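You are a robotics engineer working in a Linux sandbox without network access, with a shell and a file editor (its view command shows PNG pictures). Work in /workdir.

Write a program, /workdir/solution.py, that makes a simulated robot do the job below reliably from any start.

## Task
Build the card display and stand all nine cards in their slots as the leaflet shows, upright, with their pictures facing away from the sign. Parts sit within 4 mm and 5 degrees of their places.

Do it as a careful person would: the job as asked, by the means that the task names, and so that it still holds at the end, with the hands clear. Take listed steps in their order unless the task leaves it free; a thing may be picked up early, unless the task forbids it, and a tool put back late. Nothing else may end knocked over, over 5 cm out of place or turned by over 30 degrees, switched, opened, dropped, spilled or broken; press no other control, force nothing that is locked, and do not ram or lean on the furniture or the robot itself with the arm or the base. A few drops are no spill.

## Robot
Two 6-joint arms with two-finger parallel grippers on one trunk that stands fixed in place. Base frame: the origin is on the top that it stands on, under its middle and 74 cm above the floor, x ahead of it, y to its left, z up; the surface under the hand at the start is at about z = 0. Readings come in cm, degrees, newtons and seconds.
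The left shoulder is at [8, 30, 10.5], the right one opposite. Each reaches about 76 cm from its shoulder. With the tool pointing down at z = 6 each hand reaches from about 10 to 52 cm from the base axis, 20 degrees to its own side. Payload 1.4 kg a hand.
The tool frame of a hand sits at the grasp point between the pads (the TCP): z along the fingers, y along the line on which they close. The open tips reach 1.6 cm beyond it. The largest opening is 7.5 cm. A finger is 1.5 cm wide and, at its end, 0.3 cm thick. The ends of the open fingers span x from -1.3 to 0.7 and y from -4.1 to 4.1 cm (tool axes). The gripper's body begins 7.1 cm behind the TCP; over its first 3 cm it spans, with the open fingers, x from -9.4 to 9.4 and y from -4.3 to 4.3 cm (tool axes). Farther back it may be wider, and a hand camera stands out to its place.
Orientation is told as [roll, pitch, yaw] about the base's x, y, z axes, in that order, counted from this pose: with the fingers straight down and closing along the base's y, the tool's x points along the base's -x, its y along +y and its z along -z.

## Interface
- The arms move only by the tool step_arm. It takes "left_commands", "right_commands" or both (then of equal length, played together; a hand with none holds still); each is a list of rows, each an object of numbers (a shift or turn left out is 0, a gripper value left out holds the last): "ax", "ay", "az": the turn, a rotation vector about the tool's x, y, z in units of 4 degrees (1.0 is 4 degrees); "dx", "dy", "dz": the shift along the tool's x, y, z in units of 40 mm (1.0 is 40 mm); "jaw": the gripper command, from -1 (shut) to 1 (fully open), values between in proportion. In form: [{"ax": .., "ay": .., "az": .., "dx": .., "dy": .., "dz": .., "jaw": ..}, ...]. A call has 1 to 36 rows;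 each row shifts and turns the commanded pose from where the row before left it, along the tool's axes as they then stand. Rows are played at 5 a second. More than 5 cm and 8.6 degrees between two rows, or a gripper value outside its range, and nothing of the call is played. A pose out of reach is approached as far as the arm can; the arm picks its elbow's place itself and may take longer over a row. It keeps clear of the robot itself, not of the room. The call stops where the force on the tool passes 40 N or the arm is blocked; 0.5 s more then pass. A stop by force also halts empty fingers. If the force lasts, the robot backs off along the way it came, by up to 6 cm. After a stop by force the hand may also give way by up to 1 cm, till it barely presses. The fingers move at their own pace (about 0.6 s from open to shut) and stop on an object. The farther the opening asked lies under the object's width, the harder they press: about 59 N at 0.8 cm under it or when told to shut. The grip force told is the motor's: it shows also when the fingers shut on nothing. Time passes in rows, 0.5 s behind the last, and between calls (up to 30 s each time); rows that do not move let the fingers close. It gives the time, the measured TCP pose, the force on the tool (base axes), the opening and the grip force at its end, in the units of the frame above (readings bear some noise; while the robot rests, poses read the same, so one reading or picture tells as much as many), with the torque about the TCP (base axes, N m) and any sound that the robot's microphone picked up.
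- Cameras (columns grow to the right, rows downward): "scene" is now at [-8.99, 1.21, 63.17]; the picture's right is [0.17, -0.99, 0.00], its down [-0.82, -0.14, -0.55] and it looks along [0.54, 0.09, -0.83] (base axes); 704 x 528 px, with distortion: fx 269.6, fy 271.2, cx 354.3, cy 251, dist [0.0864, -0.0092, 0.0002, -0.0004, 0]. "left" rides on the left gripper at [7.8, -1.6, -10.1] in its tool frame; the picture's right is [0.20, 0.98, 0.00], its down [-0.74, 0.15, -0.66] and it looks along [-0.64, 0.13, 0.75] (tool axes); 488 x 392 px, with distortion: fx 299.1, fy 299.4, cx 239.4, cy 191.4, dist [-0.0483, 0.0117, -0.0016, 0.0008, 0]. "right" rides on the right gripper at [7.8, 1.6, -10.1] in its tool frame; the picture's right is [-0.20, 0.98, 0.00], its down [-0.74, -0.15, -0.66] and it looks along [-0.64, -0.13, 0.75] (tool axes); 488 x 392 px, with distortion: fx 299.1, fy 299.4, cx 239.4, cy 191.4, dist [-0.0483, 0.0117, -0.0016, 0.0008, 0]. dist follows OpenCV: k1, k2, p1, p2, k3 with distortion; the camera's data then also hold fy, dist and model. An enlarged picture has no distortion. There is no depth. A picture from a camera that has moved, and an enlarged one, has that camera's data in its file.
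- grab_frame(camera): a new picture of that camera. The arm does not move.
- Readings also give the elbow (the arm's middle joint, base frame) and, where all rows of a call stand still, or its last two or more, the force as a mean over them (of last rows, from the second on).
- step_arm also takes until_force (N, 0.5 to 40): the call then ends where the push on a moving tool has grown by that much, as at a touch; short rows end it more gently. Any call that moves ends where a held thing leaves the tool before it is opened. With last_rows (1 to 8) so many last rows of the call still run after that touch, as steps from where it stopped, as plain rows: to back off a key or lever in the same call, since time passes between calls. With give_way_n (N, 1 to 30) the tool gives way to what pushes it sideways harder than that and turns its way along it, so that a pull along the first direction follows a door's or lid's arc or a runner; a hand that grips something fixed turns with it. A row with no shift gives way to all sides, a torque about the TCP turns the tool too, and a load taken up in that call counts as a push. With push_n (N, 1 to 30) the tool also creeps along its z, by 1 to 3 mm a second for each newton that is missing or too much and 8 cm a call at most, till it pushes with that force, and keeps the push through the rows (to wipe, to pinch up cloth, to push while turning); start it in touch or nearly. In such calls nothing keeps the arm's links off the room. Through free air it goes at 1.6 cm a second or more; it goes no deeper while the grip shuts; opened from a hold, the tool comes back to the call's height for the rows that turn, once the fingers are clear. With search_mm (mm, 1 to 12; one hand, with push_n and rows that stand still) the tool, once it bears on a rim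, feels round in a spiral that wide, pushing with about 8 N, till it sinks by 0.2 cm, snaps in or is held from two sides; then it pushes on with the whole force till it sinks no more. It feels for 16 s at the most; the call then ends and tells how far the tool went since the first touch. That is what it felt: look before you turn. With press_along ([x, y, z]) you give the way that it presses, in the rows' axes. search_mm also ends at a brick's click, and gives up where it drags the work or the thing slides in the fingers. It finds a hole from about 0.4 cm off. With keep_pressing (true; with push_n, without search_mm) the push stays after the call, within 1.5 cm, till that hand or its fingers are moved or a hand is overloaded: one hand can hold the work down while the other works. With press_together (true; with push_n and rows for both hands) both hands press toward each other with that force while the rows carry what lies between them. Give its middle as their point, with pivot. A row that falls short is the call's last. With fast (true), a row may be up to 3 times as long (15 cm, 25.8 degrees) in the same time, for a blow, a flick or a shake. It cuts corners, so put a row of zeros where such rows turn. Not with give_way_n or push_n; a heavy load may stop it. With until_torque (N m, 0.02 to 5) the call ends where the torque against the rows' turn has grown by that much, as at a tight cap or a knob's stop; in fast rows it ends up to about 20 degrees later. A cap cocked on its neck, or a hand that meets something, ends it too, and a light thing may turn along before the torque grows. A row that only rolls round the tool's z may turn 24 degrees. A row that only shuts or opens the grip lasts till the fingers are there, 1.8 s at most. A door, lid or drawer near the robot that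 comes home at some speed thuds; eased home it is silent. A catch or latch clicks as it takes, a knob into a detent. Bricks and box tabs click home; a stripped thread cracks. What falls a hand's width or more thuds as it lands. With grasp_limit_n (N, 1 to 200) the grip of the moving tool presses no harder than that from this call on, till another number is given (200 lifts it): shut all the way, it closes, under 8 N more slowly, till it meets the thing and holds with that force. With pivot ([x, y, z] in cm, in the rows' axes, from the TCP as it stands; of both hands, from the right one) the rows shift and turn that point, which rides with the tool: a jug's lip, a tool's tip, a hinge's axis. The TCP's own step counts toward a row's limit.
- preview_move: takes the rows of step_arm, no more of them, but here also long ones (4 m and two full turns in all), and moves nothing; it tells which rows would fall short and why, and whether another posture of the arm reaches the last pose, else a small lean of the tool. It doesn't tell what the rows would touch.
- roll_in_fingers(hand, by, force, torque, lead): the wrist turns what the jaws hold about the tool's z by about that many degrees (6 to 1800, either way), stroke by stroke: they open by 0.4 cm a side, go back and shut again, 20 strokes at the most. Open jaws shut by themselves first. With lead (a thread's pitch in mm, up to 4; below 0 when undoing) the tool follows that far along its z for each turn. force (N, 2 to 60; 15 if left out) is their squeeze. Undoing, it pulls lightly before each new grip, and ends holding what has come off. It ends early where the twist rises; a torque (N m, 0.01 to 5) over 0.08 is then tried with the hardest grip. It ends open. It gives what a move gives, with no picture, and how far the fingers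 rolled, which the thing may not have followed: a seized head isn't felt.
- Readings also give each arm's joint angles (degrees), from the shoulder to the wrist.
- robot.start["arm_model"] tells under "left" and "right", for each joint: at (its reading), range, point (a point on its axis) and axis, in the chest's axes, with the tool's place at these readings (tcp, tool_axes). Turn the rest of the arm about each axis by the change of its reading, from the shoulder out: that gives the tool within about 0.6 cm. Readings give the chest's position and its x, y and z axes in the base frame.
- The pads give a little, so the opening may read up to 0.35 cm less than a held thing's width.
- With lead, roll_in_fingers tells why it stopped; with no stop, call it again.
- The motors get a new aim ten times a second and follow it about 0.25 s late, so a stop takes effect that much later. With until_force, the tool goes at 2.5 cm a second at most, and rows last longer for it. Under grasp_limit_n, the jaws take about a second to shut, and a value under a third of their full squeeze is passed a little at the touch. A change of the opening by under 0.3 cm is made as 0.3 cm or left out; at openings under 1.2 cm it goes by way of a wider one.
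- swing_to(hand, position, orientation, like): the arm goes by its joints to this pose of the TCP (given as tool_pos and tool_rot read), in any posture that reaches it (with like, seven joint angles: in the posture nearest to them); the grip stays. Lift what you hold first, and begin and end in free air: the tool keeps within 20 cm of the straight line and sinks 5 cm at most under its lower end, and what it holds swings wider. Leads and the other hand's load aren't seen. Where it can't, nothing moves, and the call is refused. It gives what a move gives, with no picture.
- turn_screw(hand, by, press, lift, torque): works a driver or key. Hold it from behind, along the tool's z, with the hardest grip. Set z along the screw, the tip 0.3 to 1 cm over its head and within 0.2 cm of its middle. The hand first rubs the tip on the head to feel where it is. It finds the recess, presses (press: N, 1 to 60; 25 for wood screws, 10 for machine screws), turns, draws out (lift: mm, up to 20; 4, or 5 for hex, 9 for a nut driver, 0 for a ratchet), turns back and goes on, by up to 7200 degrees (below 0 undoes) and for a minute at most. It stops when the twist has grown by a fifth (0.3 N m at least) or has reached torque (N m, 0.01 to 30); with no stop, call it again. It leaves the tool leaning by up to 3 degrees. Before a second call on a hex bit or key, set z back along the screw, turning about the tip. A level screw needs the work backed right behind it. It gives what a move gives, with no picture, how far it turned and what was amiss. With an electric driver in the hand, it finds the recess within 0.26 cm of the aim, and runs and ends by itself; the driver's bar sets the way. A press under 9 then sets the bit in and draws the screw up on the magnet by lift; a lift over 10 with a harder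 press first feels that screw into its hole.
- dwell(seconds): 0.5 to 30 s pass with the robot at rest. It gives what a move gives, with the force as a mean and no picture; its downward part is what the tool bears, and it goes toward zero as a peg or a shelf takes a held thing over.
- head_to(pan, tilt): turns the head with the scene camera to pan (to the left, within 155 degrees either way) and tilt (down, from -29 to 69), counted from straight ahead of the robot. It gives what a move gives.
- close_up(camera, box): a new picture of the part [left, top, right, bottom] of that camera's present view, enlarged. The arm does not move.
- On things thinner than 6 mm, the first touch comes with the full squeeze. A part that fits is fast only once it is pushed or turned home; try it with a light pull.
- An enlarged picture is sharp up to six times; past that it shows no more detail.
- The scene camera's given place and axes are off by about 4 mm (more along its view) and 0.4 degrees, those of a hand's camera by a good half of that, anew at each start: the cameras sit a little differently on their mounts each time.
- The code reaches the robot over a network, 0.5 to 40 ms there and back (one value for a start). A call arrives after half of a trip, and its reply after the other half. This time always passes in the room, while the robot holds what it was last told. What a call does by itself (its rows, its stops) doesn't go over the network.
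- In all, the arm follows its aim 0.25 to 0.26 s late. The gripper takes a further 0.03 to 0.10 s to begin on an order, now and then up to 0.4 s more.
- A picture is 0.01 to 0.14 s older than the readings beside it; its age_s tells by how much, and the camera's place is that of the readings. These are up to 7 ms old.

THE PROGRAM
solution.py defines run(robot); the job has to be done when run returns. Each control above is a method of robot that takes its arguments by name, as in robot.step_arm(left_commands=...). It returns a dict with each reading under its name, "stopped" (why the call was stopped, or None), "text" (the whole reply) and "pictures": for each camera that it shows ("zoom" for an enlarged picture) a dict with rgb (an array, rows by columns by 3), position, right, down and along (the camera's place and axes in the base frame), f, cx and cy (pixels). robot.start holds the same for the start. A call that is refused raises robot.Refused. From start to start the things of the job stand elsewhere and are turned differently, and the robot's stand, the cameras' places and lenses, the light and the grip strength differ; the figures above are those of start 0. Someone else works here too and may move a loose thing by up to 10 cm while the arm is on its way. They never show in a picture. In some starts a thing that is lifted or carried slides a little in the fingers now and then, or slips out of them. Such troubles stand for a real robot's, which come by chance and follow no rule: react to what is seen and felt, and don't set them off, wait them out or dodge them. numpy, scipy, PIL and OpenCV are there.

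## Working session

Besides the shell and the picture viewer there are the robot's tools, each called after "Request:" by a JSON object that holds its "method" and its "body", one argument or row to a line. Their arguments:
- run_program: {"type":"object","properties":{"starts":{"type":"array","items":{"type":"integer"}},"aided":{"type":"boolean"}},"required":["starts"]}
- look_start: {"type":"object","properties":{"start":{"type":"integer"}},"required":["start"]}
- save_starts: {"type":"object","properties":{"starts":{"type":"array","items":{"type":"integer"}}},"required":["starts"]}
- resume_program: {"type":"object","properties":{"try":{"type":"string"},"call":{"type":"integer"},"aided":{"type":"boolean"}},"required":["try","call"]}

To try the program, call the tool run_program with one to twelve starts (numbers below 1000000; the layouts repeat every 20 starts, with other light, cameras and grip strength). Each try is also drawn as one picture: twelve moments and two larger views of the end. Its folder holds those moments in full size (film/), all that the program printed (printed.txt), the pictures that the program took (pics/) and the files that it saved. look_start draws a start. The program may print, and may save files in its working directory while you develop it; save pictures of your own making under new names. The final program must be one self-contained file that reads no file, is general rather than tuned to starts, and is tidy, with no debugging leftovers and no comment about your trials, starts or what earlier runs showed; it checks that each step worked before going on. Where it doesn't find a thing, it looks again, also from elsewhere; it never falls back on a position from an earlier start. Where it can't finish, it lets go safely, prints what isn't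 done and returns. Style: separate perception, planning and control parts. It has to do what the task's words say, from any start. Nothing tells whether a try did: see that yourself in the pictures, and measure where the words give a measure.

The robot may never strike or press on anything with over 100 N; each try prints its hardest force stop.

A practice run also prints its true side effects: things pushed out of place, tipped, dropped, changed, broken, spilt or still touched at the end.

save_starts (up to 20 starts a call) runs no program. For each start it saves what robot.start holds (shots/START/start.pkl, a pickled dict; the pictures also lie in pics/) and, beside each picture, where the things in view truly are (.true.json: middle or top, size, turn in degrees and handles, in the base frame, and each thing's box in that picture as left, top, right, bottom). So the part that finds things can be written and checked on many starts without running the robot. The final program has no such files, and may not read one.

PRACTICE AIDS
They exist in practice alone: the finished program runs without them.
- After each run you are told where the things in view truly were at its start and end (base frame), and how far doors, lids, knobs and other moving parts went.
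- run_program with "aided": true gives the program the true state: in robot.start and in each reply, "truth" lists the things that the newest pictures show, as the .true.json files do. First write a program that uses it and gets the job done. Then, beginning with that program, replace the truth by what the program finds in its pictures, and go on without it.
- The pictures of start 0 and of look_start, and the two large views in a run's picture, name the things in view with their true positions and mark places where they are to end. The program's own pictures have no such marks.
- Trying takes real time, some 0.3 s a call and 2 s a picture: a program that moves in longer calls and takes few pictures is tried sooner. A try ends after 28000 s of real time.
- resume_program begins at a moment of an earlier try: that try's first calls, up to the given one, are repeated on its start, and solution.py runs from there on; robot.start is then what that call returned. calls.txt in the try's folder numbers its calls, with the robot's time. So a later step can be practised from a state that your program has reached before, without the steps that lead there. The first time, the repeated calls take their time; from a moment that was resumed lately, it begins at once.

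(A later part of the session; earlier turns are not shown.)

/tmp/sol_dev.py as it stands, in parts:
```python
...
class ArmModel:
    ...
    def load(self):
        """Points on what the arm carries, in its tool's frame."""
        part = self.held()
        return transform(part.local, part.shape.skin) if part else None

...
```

```bash
cd /workdir; cat src/75_hands* src/55_sl*
```

```text
IN_HAND = np.array([0.7 * DEG, 2.0 * DEG, 0.7 * DEG, 0.25, 0.04, 0.25])      # doubts about a held part, in the tool's axes
SLIDING = np.array([0, 3.5 * DEG, 0, 0.4, 0, 0.4])                           # how it may slide between the pads
GRIP_LEEWAY = np.array([1.5 * DEG, 2 * DEG, 1.5 * DEG, 0.25, 0.15, 0.25])
WALL_LEEWAY = np.array([2 * DEG, 2 * DEG, 1.5 * DEG, 0.4, 0.08, 0.2])
SEATED = spread(1.0, 0.4, 0.06, 0.25)                                         # doubts about a part in its place
PUSH_DOWN = np.r_[0, 0, 0, -Z]
GIVE = 25.0         # a pressing arm bends by a cm for so many newtons without its readings showing it


def around(point, size):
    return point + size * np.array(list(itertools.product((-1, 1), repeat=3)))


def held_grip(arm, width):
    return Grips(inverse(arm.held().local)[None], np.array([width]), np.zeros(1))


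class Hands:
    """Taking, handing over and putting in; each is checked, and raises Trouble if it did not work."""

    def __init__(self, bench):
        self.bench, self.world, self.driver = bench, bench.world, bench.driver

    def line_to(self, arm, tool, step=0.5):
        """Postures on the straight line from where the tool is to this pose."""
        goal = arm.solve(tool)
        start = arm.true_tool(arm.joints)
        shares = np.linspace(0, 1, 2 + int(np.linalg.norm(tool[:3, 3] - start[:3, 3]) / step))[1:, None]
        postures = arm.solve(pose(start[:3, 3] + shares * (tool - start)[:3, 3], shares * turn_of(tool @ inverse(start)))
                             @ shifted(start, -start[:3, 3]))
        if not arm.slack(postures).min() > 0:
            raise Trouble(f"the {arm.hand} arm cannot reach")
        return np.vstack([postures, goal])

    def approach(self, arm, thing, grip, way_out, opening, leeway, pause=0.0):
        """Bring the open fingers round a thing: look from a little way off, then go in straight."""
        bench, planned = self.bench, thing.pose() @ grip
        way = straight_way(Room(self.world, arm, other_arm=False), planned, way_out, 4, 9, opening)
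        bench.make_way(arm, way, opening)
        bench.go(arm, way[-1], opening)
        bench.matches.pop(thing, None)
        bench.look(arm)
        if bench.matches.get(thing, 1) < SEEN and thing.parent is not bench.other(arm).tool:
            raise Astray(thing)
        observers = [each for each in [bench.other(arm)] if not each.held()]
        bench.measure(lambda: self.world.errors(thing, arm.tool, planned, 0.6 * leeway), self.world.family(thing),
                      [around(planned[:3, 3], 5)], observers, 2)
        tool = thing.pose() @ grip
        say('  approach',arm.hand,thing.name,'way',len(way),'moved',(inverse(planned)@tool)[:3,3],'match',bench.matches.get(thing))  # dbg
        if np.linalg.norm((tool - planned)[:3, 3]) > 2.0:
            raise Trouble(f"the {thing.name} has moved")
        self.driver.glide(arm, self.line_to(arm, shifted(tool, (len(way) - 1) * 0.45 * way_out), 1.0))
        self.driver.glide(arm, self.line_to(arm, shifted(tool, pause * way_out), 0.6))
        if np.linalg.norm(arm.tool.pose()[:3, 3] - tool[:3, 3] - pause * way_out) > 1.0:
            self.withdraw(arm, way_out)
            raise Trouble(f"something is in the way at the {thing.name}")
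        self.driver.settle(arm, shifted(tool, pause * way_out), shifted(tool, pause * way_out), leeway, 6)
        return tool

    def withdraw(self, arm, way_out, least=4.0, most=8.0):
        room = Room(self.world, arm)
        way = straight_way(room, arm.true_tool(arm.joints), way_out, least, most, arm.opening, arm.load())
        self.driver.glide(arm, way)

    def close(self, arm, width):
        self.driver.set_fingers(arm, 0.0)
        say('  closed',arm.opening,'of',width)  # dbg
        return width - 0.45 < arm.opening < width + 0.25

    def relax(self, arm):
        """Stop pressing, so that nothing springs when the fingers open."""
        self.driver.play(arm, [arm.joints + self.driver.lead(arm, arm.joints)] * 2)

    def grasp(self, part, leg, tool, way_out):
        """Close the fingers on a part. The pads bring it into their plane; within that it stays as it was."""
        arm = leg.arm
        tool = self.approach(arm, part, inverse(part.pose()) @ tool, way_out, finger_opening(leg.width), GRIP_LEEWAY)
        off = inverse(arm.tool.pose()) @ tool
        if not self.close(arm, leg.width):
            self.driver.set_fingers(arm, finger_opening(leg.width))
            self.withdraw(arm, way_out)
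            raise Astray(part)
        self.world.attach(part, arm.tool, pose(off[:3, 3] * (1, 0, 1), turn_of(off) * Y) @ inverse(leg.grip), np.zeros(6))
        self.world.loosen(part, IN_HAND, inverse(part.local))
        part.width = leg.width

    def inspect(self, arm, least_looseness=1.0):
        """See how the held part sits in the fingers."""
        part, bench = arm.held(), self.bench
        for looseness in (least_looseness, 2.5):
            self.world.loosen(part, looseness * SLIDING, inverse(part.local))
            bench.matches.pop(part, None)
            before = part.local  # dbg
            bench.look(arm)
            say('  in hand',part.name,bench.matches.get(part),(part.local@inverse(before))[:3,3],turn_of(part.local@inverse(before))/DEG)  # dbg
            if bench.matches.get(part, 1) > SEEN:
                return
        raise Astray(part)

    def take(self, part, leg):
        arm, depth = leg.arm, part.depth
        station = Station(Room(self.world, arm, [part], other_arm=False), part.shape, part.pose(), depth,
                          Grips(leg.grip[None], np.array([leg.width]), np.zeros(1)))
        self.grasp(part, leg, station.tools[0], station.exits[0])
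        self.withdraw(arm, Z, depth + MOUTH_GAP, depth + 5)
        self.inspect(arm)

    def hand_over(self, giver, leg):
        part, taker, bench = giver.held(), leg.arm, self.bench
        width = part.width
        bench.go(giver, giver.solve(leg.meeting @ inverse(part.local)))
        self.inspect(giver)
        tool = part.pose() @ leg.grip
        self.grasp(part, leg, tool, -tool[:3, 2])
        self.driver.set_fingers(giver, finger_opening(width))
        self.withdraw(giver, -giver.tool.pose()[:3, 2], 5.0, 9.0)
        self.inspect(taker)
        bench.park(giver)

    def put_in(self, arm, place):
        """Line the held part up over its place, lower it in, press it home and let go."""
        part, bench = arm.held(), self.bench
        station = Station(Room(self.world, arm, other_arm=False), part.shape, aim_for(place, bench.base), place.depth,
                          held_grip(arm, part.width))
        if not np.isfinite(station.merits[0]):
            raise Trouble(f"the {place.name} cannot be reached with this grip")
        self.world.relabel(part, inverse(station.tools[0] @ part.local) @ aim_for(place, bench.base))
        over = place.depth + MOUTH_GAP
        way = straight_way(Room(self.world, arm, other_arm=False), self.tool_over(arm, place, over), Z, 0, 3,
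                           part.width, arm.load())
        bench.make_way(arm, way)
        bench.go(arm, way[-1])
        bench.matches.pop(bench.base, None)
        self.inspect(arm)
        if bench.matches.get(bench.base, 1) < SEEN:
            bench.confirm(bench.base)
        if not self.feel_in(arm, place):
            self.withdraw(arm, Z, place.depth + 1, place.depth + 4)
            raise Trouble(f"the {place.name} does not go in")
        place.part, part.depth = part, place.depth
        self.world.attach(part, bench.base, inverse(bench.base.pose()) @ aim_for(place, bench.base), SEATED)
        self.driver.set_fingers(arm, finger_opening(part.width))
        self.withdraw(arm, station.exits[0])

    def tool_over(self, arm, place, height, aside=np.zeros(3)):
        return aim_for(place, self.bench.base) @ flat_poses(aside, height) @ inverse(arm.held().local)

    def aside(self, arm, place, read):
        """The held part's x, y and yaw from its place when the tool's pose reads so."""
        return flat_row(inverse(aim_for(place, self.bench.base)) @ arm.true_tool(arm.posture(read)) @ arm.held().local)

    def heights(self, part, place):
        """How far each end of a part is above its seat."""
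        return transform(inverse(aim_for(place, self.bench.base)) @ part.pose(), place.ends)[:, 2]

    def measure_against(self, arm, place, tolerances, fresh=False):
        """Look until it is known to within these tolerances how the held part stands to its place."""
        part, bench = arm.held(), self.bench
        mouth = aim_for(place, bench.base) @ pose(place.depth * Z)
        supports = [support.part if support else bench.base for support in place.supports]

        def errors():
            return np.vstack([self.world.errors(part, bench.base, mouth, tolerances)[:3]]
                             + [self.world.errors(part, support, mouth @ pose(end), tolerances)[3:] / np.sqrt(2)
                                for end, support in zip(place.ends, supports)])

        ends = transform(mouth, place.ends)
        details = [np.vstack([around(end, 2.5) for end in ends] + [around(mouth[:3, 3] + 5 * Z, 2.5)])]
        details += [around(end, 3.0) for end in ends if np.linalg.norm(place.ends[0]) > 5]
        bench.measure(errors, [part] + self.world.family(bench.base), details, [bench.other(arm)], fresh=fresh)

    def feel_in(self, arm, place):
        """Set the part down on its mouth, here and there, until it goes in."""
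        over, misses, drift = place.depth + MOUTH_GAP, [], np.zeros(3)
        for attempt in range(12):
            self.driver.glide(arm, self.line_to(arm, self.tool_over(arm, place, over), 0.4))
            if attempt % 3 == 0:
                if attempt:
                    self.inspect(arm, 0.5)
                    self.world.loosen(self.bench.base, 0.1 * NUDGED)
                self.measure_against(arm, place, 0.3 * place.tolerances, fresh=attempt > 0)
            aim = next_aim([self.aside(arm, place, read)[:2] for read in misses], place.tolerances[3:5])
            mouth = aim_for(place, self.bench.base) @ pose(place.depth * Z)
            settled = self.driver.settle(arm, self.tool_over(arm, place, over, np.r_[aim, 0] - drift), mouth, 0.45 * place.tolerances)
            start = self.aside(arm, place, arm.read)
            say('  lined up',place.name,attempt,settled,'aim',aim,*off_of(self,arm.held(),place))  # dbg
            if not self.sink(arm, place, 4.0):
                drift += (self.aside(arm, place, arm.read) - start - drift) / min(attempt + 1.3, 2.5)
                misses.append(arm.read)
            elif self.press_home(arm, place):
                return True
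            self.relax(arm)
        return False

    def lower(self, arm, way, force):
        """Straight down by this much, and then press with this force."""
        tools = shifted(arm.true_tool(arm.joints), np.outer(np.linspace(0, way, 2 + int(way / 0.2))[1:], -Z))
        postures = arm.solve(tools)
        self.driver.glide(arm, np.vstack([postures, postures[-1:]]), force * PUSH_DOWN)

    def sink(self, arm, place, force):
        """Lower the part bit by bit while it follows, pressing with this force at most. Tells whether it has entered."""
        part, way, push = arm.held(), MOUTH_GAP + 0.15, 0.0
        for _ in range(14):
            before = self.heights(part, place).mean()
            self.lower(arm, way, push)
            height = self.heights(part, place).mean()
            say('   sink',push,*off_of(self,part,place),self.heights(part,place))  # dbg
            if before - height > 0.15 + push / GIVE:
                way, push = np.clip(height + 0.2, 0.3, 0.6), 0.0
            elif not push:
                way, push = 0.1, force
            else:
                break
        return self.heights(part, place).max() < place.depth - place.grab

    def press_home(self, arm, place):
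        """Press the part down, ever harder until a picture shows that it is home or that it has missed its place."""
        part = arm.held()
        for force in (0.0, 10.0, 18.0):
            if force:
                self.sink(arm, place, force)
            self.relax(arm)
            self.world.loosen(self.bench.base, 0.05 * NUDGED)
            self.inspect(arm, 0.3)
            self.measure_against(arm, place, np.array([1, 1, 1, 1, 1, 0.12]))
            heights = self.heights(part, place)
            say('   seen',*off_of(self,part,place),heights)  # dbg
            if heights.min() < 0.25 and heights.max() < 0.5:
                return True
            if heights.max() > place.depth - 0.3:
                break
        return False

    def rake(self, arm, part, way, lies):
        """Swing a shelf closer with a fingertip in its card slot."""
        start = part.local
        tool = self.approach(arm, part, inverse(part.pose()) @ way[0], Z, 0.0, GRIP_LEEWAY, 0.4)
        self.lower(arm, 0.4, 3.0)
        self.driver.glide(arm, arm.solve(tool @ inverse(way[0]) @ way), 3.0 * PUSH_DOWN)
        self.withdraw(arm, Z, 2.5)
        guesses = inverse(part.parent.pose() if part.parent else np.eye(4)) @ lies
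        part.local = guesses[-1]
        self.bench.confirm(part, guesses[:-3:5], spread(0, 3.0, 0.8, 0))
        say('  raked',flat_row(start)/[1,1,DEG],flat_row(part.local)/[1,1,DEG],flat_row(guesses[-1])/[1,1,DEG])  # dbg

    def slide_base(self, arm, grip, way):
        """Pinch a wall of the base and drag it along the way, pressing as hard as its friction asks."""
        base, driver = self.bench.base, self.driver
        tool = self.approach(arm, base, grip, Z, WALL_OPENING, WALL_LEEWAY, WALL_DEPTH + 0.4)
        self.lower(arm, WALL_DEPTH + 0.4, 0.0)
        say('  wall',(inverse(tool)@arm.tool.pose())[:3,3])  # dbg
        if (arm.tool.pose() - tool)[2, 3] < 0.4 and self.close(arm, WALL_WIDTH):
            grip = inverse(base.pose()) @ arm.tool.pose()
            self.bench.make_way(arm, arm.solve(way @ grip), WALL_OPENING)
            driver.drag(arm, np.concatenate([way, way[-1:]]) @ grip, inverse(grip))
            self.relax(arm)
            self.relax(arm)
            base.local = flat_poses(flat_row(arm.tool.pose() @ inverse(grip)))
            self.world.doubt(base, spread(0.03, 3.0, 0.7, 0.03))
            for tray in self.bench.fixtures[1:3]:
                if footprint_gaps(way, base.shape, [tray]).min() < 2.0:
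                    self.world.loosen(tray, spread(0, 1.5, 0.5, 0))
        driver.set_fingers(arm, WALL_OPENING)
        self.withdraw(arm, Z)


WORK_DISTANCE, WORK_BEARING, WORK_TURN = 37.5, 21 * DEG, 30 * DEG     # where the right arm reaches every place
WALL_X, WALL_WIDTH, WALL_OPENING, WALL_DEPTH = 13.24, 1.52, 2.05, 1.1    # the base's wall outside a slot


def flat_poses(rows, height=0.0):
    """Poses from rows of x, y and yaw."""
    cosine, sine = np.cos(rows[..., 2:]), np.sin(rows[..., 2:])
    return from_axes(cosine * X + sine * Y, cosine * Y - sine * X, Z, rows * (1, 1, 0) + height * Z)


def flat_row(p):
    return np.r_[p[:2, 3], yaw_of(p)]


def footprint_gaps(poses, shape, things):
    """How far a shape at each of these poses is from the things, seen from above; below zero where they overlap."""
    half, gaps = np.ptp(shape.skin, axis=0)[:2] / 2, np.full(poses.shape[:-2], 50.0)
    for thing in things:
        frame = flat_poses(flat_row(thing.pose()))
        outline = transform(inverse(frame) @ thing.pose(), thing.shape.skin)
        other = np.ptp(outline, axis=0)[:2] / 2
        relative = inverse(frame @ pose((outline.min(0) + outline.max(0)) / 2)) @ poses
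        turn, shift = relative[..., :2, :2], relative[..., :2, 3]
        apart = np.maximum(np.abs(shift) - other - np.abs(turn) @ half,
                           np.abs(np.einsum("...ij,...i->...j", turn, shift)) - half - other @ np.abs(turn))
        gaps = np.minimum(gaps, apart.max(-1))
    return gaps


def awkwardness(rows, arm):
    """How far these places of the base are from the one that suits the arm best."""
    x, y = np.moveaxis(rows[..., :2] - arm.chain.foot[:2], -1, 0)
    bearing = np.arctan2(y, x)
    turn = (rows[..., 2] - bearing - WORK_TURN + np.pi) % (2 * np.pi) - np.pi
    return ((np.hypot(x, y) - WORK_DISTANCE) / 2) ** 2 + ((bearing - WORK_BEARING) / 0.12) ** 2 + (turn / 0.12) ** 2


def base_way(world, base, arm, random):
    """Poses through which to slide the base to where the arm can build on it, and how much better that place is."""
    start = flat_row(base.pose())
    others = [root for root in world.roots() if root is not base]
    share = np.linspace(0, 1, 41)[:, None]
    blend = np.array([1, 4, 6, 4, 1]) * share ** np.arange(5) * (1 - share) ** np.arange(4, -1, -1)

    def place_costs(rows, gaps):
        return awkwardness(rows, arm) + 2 * np.maximum(1.0 - gaps, 0) ** 2

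    def costs(controls):
        ways = blend @ controls
        gaps = footprint_gaps(flat_poses(ways), base.shape, others)
        steps = np.linalg.norm(np.diff(ways, axis=1) * (1, 1, 14), axis=-1)
        return (place_costs(ways[:, -1], gaps[:, -1]) + 0.05 * np.sqrt(len(share) * (steps ** 2).sum(1))
                + 0.15 * (np.maximum(1.0 - gaps[:, 1:], 0) ** 2 * steps).sum(1))

    goal = arm.chain.foot[:2] + WORK_DISTANCE * np.array([np.cos(WORK_BEARING), np.sin(WORK_BEARING)])
    turn = (WORK_BEARING + WORK_TURN - start[2]) % (2 * np.pi)
    options = []
    for way_round in (turn, turn - 2 * np.pi):
        mean, scatter = line(start, np.r_[goal, start[2] + way_round], 5), np.outer((0, 1, 1, 1, 0.5), (5, 5, 0.25))
        for _ in range(25):
            tries = mean + scatter * random.standard_normal((300, 5, 3))
            best = tries[np.argsort(costs(tries))[:25]]
            mean, scatter = best.mean(0), 0.5 * (scatter + best.std(0))
        options.append(mean)
    way = blend @ options[np.argmin(costs(np.array(options)))]
    before, after = place_costs(way[[0, -1]], footprint_gaps(flat_poses(way[[0, -1]]), base.shape, others))
    return flat_poses(way), before - after


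def wall_stroke(world, base, way):
    """The arm and the pinch on a wall of the base that go farthest along the way, and how far they go."""
    grips = np.array([pose((side * WALL_X, y, BASE_TOP - WALL_DEPTH), lean * DEG * X) @ pose(turn=yaw * DEG * Z)
                      @ from_axes(-X, Y, -Z, FINGER_TIP * Z)
                      for side in (-1, 1) for y in (-6, -2, 2) for lean in (-12, 0, 12) for yaw in (-90, 90)])
    options = []
    for arm in world.arms.values():
        room = Room(world, arm, world.family(base), other_arm=False)
        postures = arm.solve(way[:, None] @ grips)
        slack = np.minimum(arm.slack(postures), arm.slack(arm.solve(shifted(way[:, None] @ grips, 3 * Z))))
        fine = np.cumprod(slack > 6, 0).astype(bool)
        fine[fine] = room.gaps(postures[fine], WALL_OPENING) > 0.3
        fine = np.cumprod(fine, 0).astype(bool)
        merits = fine.sum(0) + 0.2 * np.where(fine, slack, 25).min(0).clip(0, 25) * fine[0] + 4 * grips[:, 2, 2] ** 2
        options.append((merits.max(), fine.sum(0)[merits.argmax()], arm, grips[merits.argmax()]))
    _, count, arm, grip = max(options, key=lambda option: option[0])
    return arm, grip, way[:count]


def fingertip_poses(arm, point, random, tries=40000):
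    """Tool poses within reach, leaning every way, whose shut fingers just touch a level surface at this point."""
    tools = (pose(point, np.c_[random.uniform(-1.1, 1.1, (tries, 2)), np.zeros(tries)])
             @ pose(turn=np.outer(random.uniform(-np.pi, np.pi, tries), Z)) @ from_axes(-X, Y, -Z, FINGER_TIP * Z))
    tools = tools[arm.slack(arm.solve(tools)) > 5][:2500]
    corners = transform(tools, np.array([(x, y, FINGER_TIP) for x in (-0.7, 0.7) for y in (-0.3, 0.3)]))
    return shifted(tools, point - corners[np.arange(len(tools)), corners[..., 2].argmin(1)])


RAKE_POINT, RAKE_PIVOT = 8.8, 7.2       # a shelf that is pulled near one end turns about a point towards the other


def rake_stroke(world, arm, part, random):
    """Tool poses in which a fingertip, caught in a shelf's card slot, swings the near end closer; and its poses."""
    now = part.pose()
    end, face = np.sign(transform(inverse(now), arm.chain.foot[None])[0, :2])
    pivot, slot = transform(now, np.array([(-end * RAKE_PIVOT, 0, 0), (end * RAKE_POINT, 0, SHELF_HEIGHT)]))
    swings = pose(pivot, np.outer(np.arange(0, 31, 1.0) * DEG * end * face, Z)) @ pose(-pivot)
    loose = [thing for thing in world.things() if thing.shape.weight and thing is not part]
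    free = footprint_gaps(swings @ now @ pose(1.4 * face * Y), part.shape, loose) > 1.6
    swings, towards = swings[:int(np.cumprod(free).sum())], face * now[:3, 1]
    if len(swings) < 7:
        return None, None
    shifts = np.vstack([-0.5 * towards, transform(swings, slot[None])[:, 0] - slot + 0.3 * towards])
    tools, room = fingertip_poses(arm, slot, random), Room(world, arm, [part], other_arm=False)
    slack, gaps = np.full(len(tools), 15.0), np.full(len(tools), 1.0)
    for shift in np.vstack([shifts[::6], shifts[-1], shifts[[0, -1]] + 2.5 * Z]):
        postures = arm.solve(shifted(tools, shift))
        slack = np.minimum(slack, arm.slack(postures))
        fine = (slack > 2) & (gaps > LEAST_GAP)
        gaps[fine] = np.minimum(gaps[fine], room.gaps(postures[fine], 0.0))
    fine = (slack > 2) & (gaps > LEAST_GAP)
    if not fine.any():
        return None, None
    merits = 3 * tools[fine, :3, 2] @ towards - tools[fine, 2, 2] - 0.3 / gaps[fine] - 3 / slack[fine]
    say('rake',fine.sum(),'gap %.2f slack %.1f'%tuple(v[fine][merits.argmax()] for v in (gaps,slack)),'swing',len(swings),tools[fine][merits.argmax()][:3,2])  # dbg
    return shifted(tools[fine][merits.argmax()], shifts), swings @ now
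```

```bash
cd /workdir; cat dev/x_common.py dev/x_a.py dev/build.py dev/ed.py dev/lg.sh; cat dev/tools.py; cat dev/show.py dev/chain.py; ls runs | tail -12; ls runs/037_start12 | head -30
```

```text
import pickle, time, os, sys
np.set_printoptions(precision=2, suppress=True, linewidth=220)
_log=open('log.txt','w',buffering=1) if os.path.basename(os.path.dirname(os.getcwd()))=='runs' else sys.stdout
def say(*a): print(*a,file=_log)
def overlay(world,view,things=None,s=1.5):
    im=cv2.resize(np.clip(view.rgb[:,:,::-1],0,255).astype(np.uint8),None,fx=s,fy=s,interpolation=cv2.INTER_CUBIC)
    things=things or world.things()
    if not things: return im
    sm=Samples(world,view,things,4.0)
    if len(sm.rows)==0: return im
    off,st=sm.candidates(2.0);f=(st*(np.abs(off)<1)).max(1)
    for p,k,w in zip(sm.pixels,f,sm.weight):
        cv2.circle(im,tuple(np.rint(((p+.5)*s-.5)*8).astype(int)),6,(0,255,0) if k>.4 else (0,255,255) if k>.2 else (255,0,255) if w>.4 else (255,160,0),-1,cv2.LINE_AA,3)
    return im
def state_of(b):
    w=b.world
    return dict(frames=[(f.name,w.frames.index(f.parent) if f.parent else None,f.local.copy(),f.known) for f in w.frames],cov=w.covariance.copy(),depths=[f.depth for f in w.frames],widths=[f.width for f in w.frames],places=[w.frames.index(p.part) if p.part else None for p in b.job.places] if hasattr(b,'job') else [],sags={h:(b.driver.sags[a].samples,b.driver.sags[a].weights) for h,a in w.arms.items()},
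                arms={h:(a.read.copy(),a.opening,a.balance.copy(),b.driver.commands[a].copy(),a.given_camera) for h,a in w.arms.items()})
def set_state(b,s):
    w=b.world
    for f,(n,p,l,k) in zip(w.frames,s['frames']): f.name,f.parent,f.local,f.known=n,(None if p is None else w.frames[p]),l,k
    w.covariance=s['cov'].copy()
    for f,d in zip(w.frames,s.get('depths',[])): f.depth=d
    for f,d in zip(w.frames,s.get('widths',[])): f.width=d
    if hasattr(b,'job'):
        for p,k in zip(b.job.places,s.get('places',[])): p.part=None if k is None else w.frames[k]
    for h,v in s.get('sags',{}).items(): g=b.driver.sags[w.arms[h]]; g.samples,g.weights=v
    for h,a in w.arms.items(): a.read,a.opening,a.balance,b.driver.commands[a],a.given_camera=s['arms'][h]
class Counted:
    def __init__(s,robot): s._r,s.n,s.start,s.Refused=robot,0,robot.start,robot.Refused
    def __getattr__(s,name):
        def call(**k):
            r=getattr(s._r,name)(**k); s.n+=1; return r
        return call
_look=Bench.look
def look(self,arm,*a,**k):
    os.makedirs('looks',exist_ok=True)
    pic=self.driver.picture; keep={}
    def picture(*a,**k):
        p=pic(*a,**k); keep['p']=p; keep['s']=state_of(self); return p
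    self.driver.picture=picture
    r=_look(self,arm,*a,**k); self.driver.picture=pic
    n=self.driver.robot.n
    p=dict(keep['p']); p['rgb']=cv2.imencode('.png',p['rgb'])[1]
    s1=state_of(self); s1['cov']=None; keep['s']['cov']=keep['s']['cov'].astype(np.float32)
    pickle.dump((arm.hand,keep['s'],s1,p),open('looks/%03d.pkl'%n,'wb'))
    say('  [%d] look'%n,arm.hand,'z%.1f'%(r[0].focal[0]/arm.lens.focal[0]),' '.join('%s %d/%.2f%s'%(g.name,f.total,f.overall,'' if f.good else 'X') for g,f in r[1].items() if f.total>5))
    return r
Bench.look=look
def checkpoint(b,name):
    b.driver.set_fingers(b.right,None)
    pickle.dump((b.driver.robot.n,state_of(b)),open('cp_%s.pkl'%name,'wb')); say('checkpoint',name,b.driver.robot.n)
def begin(robot,resume=None):
    robot=Counted(robot)
    if resume:
        run,name=resume
        robot.start=pickle.load(open(f'/workdir/runs/{run}/start.pkl','rb'))
    pickle.dump(robot.start,open('start.pkl','wb'))
    b=Bench(robot); b.job=Job(b)
    if resume:
        robot.n,s=pickle.load(open(f'/workdir/runs/{run}/cp_{name}.pkl','rb')); set_state(b,s)
    return b
def report(b):
    say([(g.name,g.local[:2,3],round(yaw_of(g.local)/DEG,1)) for g in b.fixtures])
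    for a in b.world.arms.values(): say(a.hand,a.zeros.local,a.mount.local[:3,3]-a.chain.foot,turn_of(a.mount.local)/DEG,(inverse(a.given_camera)@a.camera.local)[:3,3],np.sqrt(np.diag(b.world.covariance))[a.camera.unknowns][3:])
def off_of(h,part,place):
    o=inverse(aim_for(place,h.bench.base))@part.pose(); return o[:3,3],np.round(turn_of(o)/DEG,1)
def which(robot,pattern):
    """(run, checkpoint) whose saved readings match robot.start."""
    import glob
    q=np.r_[robot.start['right_tool_pos'],robot.start['left_tool_pos']]; best=(1e9,None)
    for f in glob.glob('/workdir/runs/%s/cp_*.pkl'%pattern):
        run=f.split('/')[-2]; s=pickle.load(open(f,'rb'))[1]
        if s['arms']['left'][0].shape!=(4,4): continue
        e=np.abs(q-np.concatenate([s['arms'][h][0][:3,3] for h in ('right','left')])).max()-1e-5*int(run[:3])
        best=min(best,(e,(run,os.path.basename(f)[3:-4])))
    say('resume',best); return best[1]
def _after(cls,name):
    f=getattr(cls,name)
    def g(self,*a,**k):
        say('>',name,'t=%.0f'%time.process_time()); r=f(self,*a,**k); b=self.bench
        if isinstance(b.driver.robot,Counted): checkpoint(b,'%s%d'%(name,b.driver.robot.n+1))
        return r
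    setattr(cls,name,g)
for _c,_n in ((Hands,'take'),(Hands,'hand_over'),(Job,'fill'),(Job,'set_base'),(Job,'get_to_know')): _after(_c,_n)
_play=Driver.play; PLAYS=[]
def play(self,arm,commands,*a,**k):
    q0,c0=arm.joints.copy(),self.commands[arm].copy()
    try: return _play(self,arm,commands,*a,**k)
    finally:
        if isinstance(self.robot,Counted):
            h=arm.held(); f=sys._getframe(1)
            pickle.dump(dict(n=self.robot.n,hand=arm.hand,by=f.f_code.co_name+'<'+f.f_back.f_code.co_name,q0=q0,c0=c0,q=arm.joints.copy(),c=np.array(commands)[-8:],held=h and h.name,sag=self.sags[arm].at(arm.joints),lead=self.lead(arm,arm.joints),force=LAST.get(arm.hand+'_contact_force'),torque=LAST.get(arm.hand+'_torque'),ja=LAST.get(arm.hand+'_joint angles'),text=LAST.get('text')),open('plays.pkl','ab'))
Driver.play=play
_note=Driver.note; LAST={}
def note(self,reply): LAST.update({k:v for k,v in reply.items() if k!='pictures'}); return _note(self,reply)
Driver.note=note


def run(robot):
    import traceback
    b=begin(robot,which(robot,'[0-9]*') if robot.start['clock']>0 else None); j=b.job
    try: j.do()
    except Exception: say(traceback.format_exc()); print(traceback.format_exc()[-300:])
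    say('cpu',time.process_time(),'undone',j.undone()); print('undone',len(j.undone()),j.undone()[:1])
    try:
        for a in b.world.arms.values():
            if not a.held(): b.park(a)
    except Trouble: pass
import glob,sys,re
final=sys.argv[1:2]==['final']
files=sorted(glob.glob('/workdir/src/[0-9]*.py'))+([] if final else ['/workdir/dev/'+f for f in sys.argv[1:]])
text=''.join(open(f).read() for f in files)
if final: text=''.join(l for l in text.splitlines(True) if not l.rstrip().endswith('# dbg'))
open('/workdir/solution.py','w').write(text)
compile(text,'solution.py','exec')
import glob
def sub(name,a,b,n=1):
    f=glob.glob('/workdir/src/%s*'%name)[0] if name[0].isdigit() else name
    s=open(f).read(); assert a in s,(f,a); open(f,'w').write(s.replace(a,b) if n==0 else s.replace(a,b,n))
def between(name,a,b,new):
    """replace from the start of a up to (not including) b; b=None -> end of file"""
    f=glob.glob('/workdir/src/%s*'%name)[0] if name[0].isdigit() else name
    s=open(f).read(); i=s.index(a); j=len(s) if b is None else s.index(b,i+1); open(f,'w').write(s[:i]+new+s[j:])
#!/bin/bash
# lg.sh run from-pattern nlines [all]
f=$(ls -d /workdir/runs/$1 /workdir/runs/$1_* 2>/dev/null | tail -1)/log.txt
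if [ -z "$4" ]; then grep -v -e '^  \[' -e 'drag' -e doubt -e checkpoint -e '^> ' -e '^ *File' -e '^    ' $f; else grep -v -e drag -e checkpoint -e '^> ' -e '^ *File' -e '^    [^d]' $f; fi | sed 's/array//g; s/np.float64//g; s/  */ /g; s/\[ /[/g; s/\(\.[0-9][0-9]\)[0-9]*/\1/g' | cut -c1-160 | awk "/$2/{p=1} p" | head -$3
import sys,json,glob,pickle,os,time
_src=''.join(open(f).read() for f in sorted(glob.glob('/workdir/src/[0-9]*.py'))+['/workdir/dev/x_common.py'])
open('/tmp/sol_dev.py','w').write(_src); sys.path.insert(0,'/tmp')
from sol_dev import *
import sol_dev
def load(f):
    c=json.load(open(f.replace('.png','.json')))
    c={k:(np.array(v) if isinstance(v,list) else v) for k,v in c.items()}
    c['rgb']=cv2.imread(f)[:,:,::-1].copy(); return c
def grid(ims,out='/workdir/view/a.png',cols=2):
    h=max(i.shape[0] for i in ims);w=max(i.shape[1] for i in ims);cols=min(cols,len(ims));rows=(len(ims)+cols-1)//cols
    S=np.zeros((rows*h,cols*w,3),np.uint8)
    for k,i in enumerate(ims):
        r,c=divmod(k,cols);S[r*h:r*h+i.shape[0],c*w:c*w+i.shape[1]]=i
    cv2.imwrite(out,S)
def rundir(r): return sorted(glob.glob(f'/workdir/runs/{r}')+glob.glob(f'/workdir/runs/{r}_*'))[-1]
class Dummy:
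    Refused=Exception
    def __init__(s,start): s.start=start
def bench_of(run): return Bench(Dummy(pickle.load(open(rundir(run)+'/start.pkl','rb'))))
def load_look(run,n,after=True,b=None):
    b=b or bench_of(run)
    hand,s0,s1,p=pickle.load(open(rundir(run)+'/looks/%03d.pkl'%n,'rb'))
    s0['cov']=s0['cov'].astype(float); s1['cov']=s0['cov']; set_state(b,s1 if after else s0)
    p['rgb']=cv2.imdecode(p['rgb'],1); a=b.world.arms[hand]
    return b,a,View(b.world,a,p)
def looks_of(run): return sorted(int(os.path.basename(f)[:-4]) for f in glob.glob(rundir(run)+'/looks/*.pkl'))
def raw(v,s=1): return cv2.resize(np.clip(v.rgb[:,:,::-1],0,255).astype(np.uint8),None,fx=s,fy=s,interpolation=cv2.INTER_CUBIC)
def rectify(v,frame,xr,yr,s=30,step=1):
    xs=np.arange(xr[0]*s,xr[1]*s)/s;ys=np.arange(yr[1]*s,yr[0]*s,-1)/s
    P=np.stack(np.broadcast_arrays(xs[None],ys[:,None],0),-1).reshape(-1,3)
    px=v.project(transform(inverse(v.camera.pose())@frame,P)).reshape(len(ys),len(xs),2)
    im=np.clip(v.colours(px)[:,:,::-1],0,255).astype(np.uint8).copy();im[~v.inside(px,0)]=0
    for x in np.arange(np.ceil(xr[0]/step)*step,xr[1],step):
        u=int(round((x-xr[0])*s));cv2.putText(im,'%g'%x,(u-5,10),0,.33,(255,255,0),1)
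        for y in np.arange(np.ceil(yr[0]/step)*step,yr[1],step):
            w=int(round((yr[1]-y)*s));cv2.circle(im,(u,w),1,(255,0,0),-1);cv2.putText(im,'%g'%y,(0,w+4),0,.33,(255,255,0),1)
    return im
def load_cp(run,name):
    b=bench_of(run); b.job=Job(b); set_state(b,pickle.load(open(rundir(run)+'/cp_%s.pkl'%name,'rb'))[1]); return b
def binding(w,arm,q,opening,ignore=()):
    c,r=arm.balls(q[None],opening); c=c[0]; out=[]
    for t in w.things():
        if t in ignore or t.parent is arm.tool: continue
        d=box_distances(c,*w.boxes([t]))-r; out.append((round(d.min(),2),t.name,int(d.argmin())))
    R=Room(w,arm); d=np.linalg.norm(c[6:,None]-R.rounds[:,:3],axis=-1)-r[6:,None]-R.rounds[:,3]; out.append((round(d.min(),2),'round',np.unravel_index(d.argmin(),d.shape)))
    return sorted(out,key=lambda o:o[0])[:4]
def plays(run):
    out=[]; f=open(rundir(run)+'/plays.pkl','rb')
    while True:
        try: out.append(pickle.load(f))
        except EOFError: return out
from tools import *
run,cols,s=sys.argv[1],int(sys.argv[2]),float(sys.argv[3]);ims=[];b=bench_of(run)
for n in sys.argv[4:]:
    _,a,v=load_look(run,int(n.rstrip('rb')),not n.endswith('b'),b)
    im=raw(v,s) if n.endswith('r') else overlay(b.world,v,s=s);cv2.putText(im,n+a.hand[0],(4,16),0,.55,(0,255,255),2);ims.append(im)
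grid(ims,cols=cols)
"""replay saved pictures in order through the present filter"""
from tools import *
import sol_dev
class Feed:
    def __init__(s,b): s.b=b
def replay(run,ns,before=None,b=None):
    b,a,v=load_look(run,ns[0],False)
    for n in ns:
        hand,s0,s1,p=pickle.load(open(rundir(run)+'/looks/%03d.pkl'%n,'rb')); p['rgb']=cv2.imdecode(p['rgb'],1)
        for h,arm in b.world.arms.items(): arm.moved_to(s0['arms'][h][0]); arm.opening=s0['arms'][h][1]
        if before: before(b,n)
        b.driver.picture=lambda *a,**k:p
        v,fits=sol_dev._look(b,b.world.arms[hand])
        yield b,n,hand,v,fits
def sd_in_hand(b,part):
    r=adjoint(part.local); return np.sqrt(np.diag(r@b.world.covariance[part.unknowns,part.unknowns]@r.T))/[DEG,DEG,DEG,1,1,1]
034_start2
034_start4
035_start4
036_start6
037_start1
037_start11
037_start12
037_start14
037_start15
037_start17
037_start18
037_start2
calls.txt
cp_fill1002.pkl
cp_fill1036.pkl
cp_fill1119.pkl
cp_fill205.pkl
cp_fill249.pkl
cp_fill281.pkl
cp_fill340.pkl
cp_fill448.pkl
cp_fill484.pkl
cp_fill524.pkl
cp_fill603.pkl
cp_fill649.pkl
cp_fill696.pkl
cp_fill746.pkl
cp_fill800.pkl
cp_fill846.pkl
cp_fill955.pkl
cp_get_to_know56.pkl
cp_hand_over229.pkl
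cp_hand_over562.pkl
cp_hand_over577.pkl
cp_hand_over670.pkl
cp_hand_over773.pkl
cp_hand_over824.pkl
cp_hand_over869.pkl
cp_set_base167.pkl
cp_take1014.pkl
cp_take1048.pkl
cp_take179.pkl
```

```bash
cd /workdir; ls runs/037_start12 | grep -v '^cp_'; ls shots | head -3; python3 -c "
import json,glob
f=sorted(glob.glob('shots/*/pics/*scene*.true.json'))[0]
d=json.load(open(f)); print(type(d)); 
for t in (d if isinstance(d,list) else d['things'])[:8]: print(t)
"; dev/lg.sh 037_start12 'plan yellow card' 75
```

```text
calls.txt
film
film.png
log.txt
looks
pics
plays.pkl
printed.txt
solution.py
start.pkl
0
1
10
<class 'dict'>
{'name': 'display base', 'centre': [45.8, -7.0, 2.5], 'size': [28.0, 20.0, 5.0], 'yaw': -123.0, 'tilt': 0, 'foot_top_z': [0.0, 5.0], 'box': [356, 174, 476, 268]}
{'name': 'stepped side', 'centre': [22.7, 22.2, 6.2], 'size': [0.9, 13.5, 11.4], 'yaw': 135.0, 'tilt': 0, 'foot_top_z': [0.5, 11.9], 'box': [281, 246, 311, 291]}
{'name': 'sign post', 'centre': [10.5, 9.3, 10.5], 'size': [1.2, 1.2, 20.0], 'yaw': 135.0, 'tilt': 0, 'foot_top_z': [0.5, 20.5], 'box': [324, 285, 337, 324]}
{'name': 'stepped side', 'centre': [19.9, 25.1, 6.2], 'size': [0.9, 13.5, 11.4], 'yaw': 135.0, 'tilt': 0, 'foot_top_z': [0.5, 11.9], 'box': [266, 253, 297, 300]}
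{'name': 'sign post', 'centre': [10.7, 15.6, 10.5], 'size': [1.2, 1.2, 20.0], 'yaw': 135.0, 'tilt': 0, 'foot_top_z': [0.5, 20.5], 'box': [290, 279, 311, 319]}
{'name': 'display sign', 'centre': [61.2, -25.2, 2.8], 'size': [21.0, 2.2, 4.5], 'yaw': -127.0, 'tilt': 0, 'foot_top_z': [0.5, 5.0], 'box': [444, 158, 515, 205]}
{'name': 'card shelf', 'centre': [76.5, -36.7, 1.3], 'size': [27.0, 3.6, 1.6], 'yaw': -127.0, 'tilt': 0, 'foot_top_z': [0.5, 2.1], 'box': [469, 135, 526, 165]}
{'name': 'red tree card', 'centre': [24.9, 15.1, 5.0], 'size': [6.4, 0.2, 8.5], 'yaw': 135.0, 'tilt': 0, 'foot_top_z': [0.7, 9.2], 'box': [310, 243, 335, 272]}
plan yellow card -0.76 [('right', ([1.2, 0. , 7.3]), ([0.41, 0. , -0.91]))]
 approach right yellow card way 20 moved [-0. 0. 0.] match 0.82
 closed 0.15 of 0.24
 in hand yellow card 0.89 [-0.14 -0.05 -0.03] [0.09 -0.63 0.12]
!! miss [-0.16 -1.71 3.97 -2.63 0.22 0.12] [22.39 48.59 26.14 86.6 77.96 -30.09]
TROUBLE Stopped the right arm did not arrive
plan yellow card -0.42 [('right', ([1.08, 0.05, 7.34]), ([0.39, 0. , -0.92]))]
 in hand yellow card 0.76 [-0.02 -0. 0.06] [-0.05 0.61 0.02]
 lined up yellow card 0 False aim [0. 0.] [0.08 -0.02 1.78] [-0.8 0.7 0.1]
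 sink 0.0 [0.03 0.01 0.89] [-0.5 1.1 0.3] [0.95 0.83]
 sink 0.0 [0. 0.09 0.29] [-0.4 1.3 0.2] [0.36 0.22]
 sink 0.0 [-0.01 0.11 0.12] [-0.6 1. 0.2] [0.18 0.07]
 sink 0.0 [0. 0.13 0.09] [-0.7 0.9 0.3] [0.14 0.04]
 sink 4.0 [-0.03 0.13 -0.01] [-0.6 1. 0.3] [0.04 -0.07]
 in hand yellow card 0.76 [0. -0. -0.01] [0.01 0.03 0.01]
 seen [-0.06 0.01 0.1 ] [-0.8 0.9 0.1] [0.15 0.05]
placed yellow card 0.92 [-0. -0.02 -0.01] [0.3 -0.2 -0.1]
plan blue card -2.70 [('left', ([2.4, 0. , 7.3]), ([-0.59, -0. , -0.81])), ('right', ([-2.4, 0. , 7.3]), ([0.87, 0. , -0.5 ]))]
 approach left blue card way 20 moved [-0. 0. 0.] match 0.91
 closed 0.15 of 0.24
 in hand blue card 0.91 [-0.24 -0.01 0.23] [0.22 0.78 -0.17]
 in hand blue card 0.90 [0.13 -0. 0.04] [-0.01 0.57 0.06]
 approach right blue card way 20 moved [-0.33 0.02 0.26] match 0.63
 closed 0.15 of 0.24
 in hand blue card 0.68 [-0.07 -0.02 -0.18] [0.24 0.62 0.2 ]
 in hand blue card 0.71 [-0.02 -0. 0.02] [-0.1 -0.28 -0.1 ]
 lined up blue card 0 True aim [0. 0.] [0.01 -0.04 1.67] [-0. -0.3 0.1]
 sink 0.0 [-0.08 -0.09 1.18] [-0.2 -0.3 0.3] [1.16 1.2 ]
 sink 0.0 [-0.1 -0.03 0.67] [-0.2 -0.4 0.3] [0.65 0.7 ]
 sink 0.0 [-0.17 -0.03 0.14] [-0.4 -0.4 0.7] [0.12 0.16]
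 sink 0.0 [-0.12 -0.01 0.02] [-0.6 -0.7 1. ] [-0.02 0.06]
 sink 4.0 [-0.16 0.01 -0.07] [-0.5 -0.7 0.9] [-0.11 -0.03]
 in hand blue card 0.89 [0. 0. -0.] [0. -0.07 0. ]
 seen [-0.11 -0.01 0.08] [-0.7 -0.9 1. ] [0.03 0.12]
placed blue card 0.63 [-0. -0.02 0.02] [-1.7 -0. 0.2]
plan red card -0.84 [('right', ([0. , 0. , 7.3]), ([0.67, 0. , -0.74]))]
 approach right red card way 14 moved [0. 0. -0.] match 0.89
 closed 0.15 of 0.24
 in hand red card 0.95 [-0.18 -0.04 -0.02] [0.14 -0.74 0.19]
 in hand red card 0.86 [-0.13 -0.02 0.14] [-0.18 0.52 -0.01]
 lined up red card 0 True aim [0. 0.] [-0.03 -0.02 1.61] [-0.4 0. 0.5]
 sink 0.0 [-0.14 0.01 1.16] [-0.3 0. 0.5] [1.16 1.16]
 sink 0.0 [-0.14 -0.04 1.14] [-0.5 -0.2 0.6] [1.12 1.15]
 sink 4.0 [-0.22 -0.02 1.1 ] [-0.4 -0.1 0.5] [1.09 1.1 ]
 lined up red card 1 False aim [0. 0.] [0.19 -0.03 1.76] [0.2 -1. -0. ]
 sink 0.0 [0.01 0.12 1.2 ] [0.4 -0.7 -0.1] [1.16 1.25]
 sink 0.0 [0. 0.05 0.68] [0.2 -0.9 -0. ] [0.63 0.73]
 sink 0.0 [0.01 -0. 0.26] [-0. -1. 0.1] [0.2 0.31]
 sink 0.0 [-0.01 0.03 -0.03] [-0.1 -1. 0.1] [-0.08 0.03]
 sink 0.0 [-0.01 0.01 -0.02] [-0.1 -1.1 0.2] [-0.08 0.04]
 sink 4.0 [-0.07 0.02 -0.13] [-0.1 -1.1 0.2] [-0.19 -0.07]
 in hand red card 0.87 [-0.01 0. -0.01] [0. -0.03 0. ]
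 seen [0.01 0.03 0.05] [-0.3 -1.4 0.3] [-0.03 0.12]
placed red card 0.88 [0. 0.03 -0.02] [-1.9 0.1 0. ]
plan purple card -2.80 [('left', ([2.4, 0. , 8.3]), ([-0.74, -0. , -0.67])), ('right', ([-2.4, 0. , 7.3]), ([0.74, 0. , -0.67]))]
 approach left purple card way 11 moved [-0. 0.01 0. ] match 0.95
 closed 0.15 of 0.24
 in hand purple card 0.99 [0.01 -0.02 0.31] [0.14 0.17 0. ]
 in hand purple card 0.98 [-0.03 -0. -0.02] [-0.07 0.31 -0.03]
 approach right purple card way 20 moved [-0.27 -0.05 0.05] match 0.91
 closed 0.15 of 0.24
 in hand purple card 0.95 [-0.14 -0.04 -0.19] [0.14 1.66 0.48]
 in hand purple card 0.97 [0.12 -0. 0.07] [-0.07 -0.31 -0.11]
 lined up purple card 0 False aim [0. 0.] [-0.02 0.14 1.68] [0.1 -1. 0.5]
 sink 0.0 [0.09 0.12 1.08] [-0.1 -1.4 0.4] [1. 1.16]
 sink 0.0 [0.03 0.08 0.35] [-0.2 -1.5 0.4] [0.27 0.43]
 sink 0.0 [0.21 0. 0.16] [-0.5 -2.2 0.4] [0.04 0.28]
 sink 0.0 [0.39 0.04 0.2 ] [-0.7 -2.7 0.6] [0.05 0.35]
 sink 4.0 [0.31 0.01 0.06] [-0.6 -2.6 0.4] [-0.08 0.21]
 in hand purple card 0.92 [-0.01 -0. 0.02] [0. -0.13 0.01]
 seen [0.27 0.03 0.12] [-0.6 -2.8 0.6] [-0.03 0.28]
placed purple card 0.21 [0. 0.05 -0.02] [-1.1 0.1 -0.1]
plan pink card -2.75 [('left', ([2.4, 0. , 7.3]), ([-0.5 , -0. , -0.87])), ('right', ([-2.4, 0. , 5.7]), ([0.91, 0. , -0.41]))]
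 approach left pink card way 14 moved [-0. 0. 0.] match 0.86
 closed 0.15 of 0.24
```

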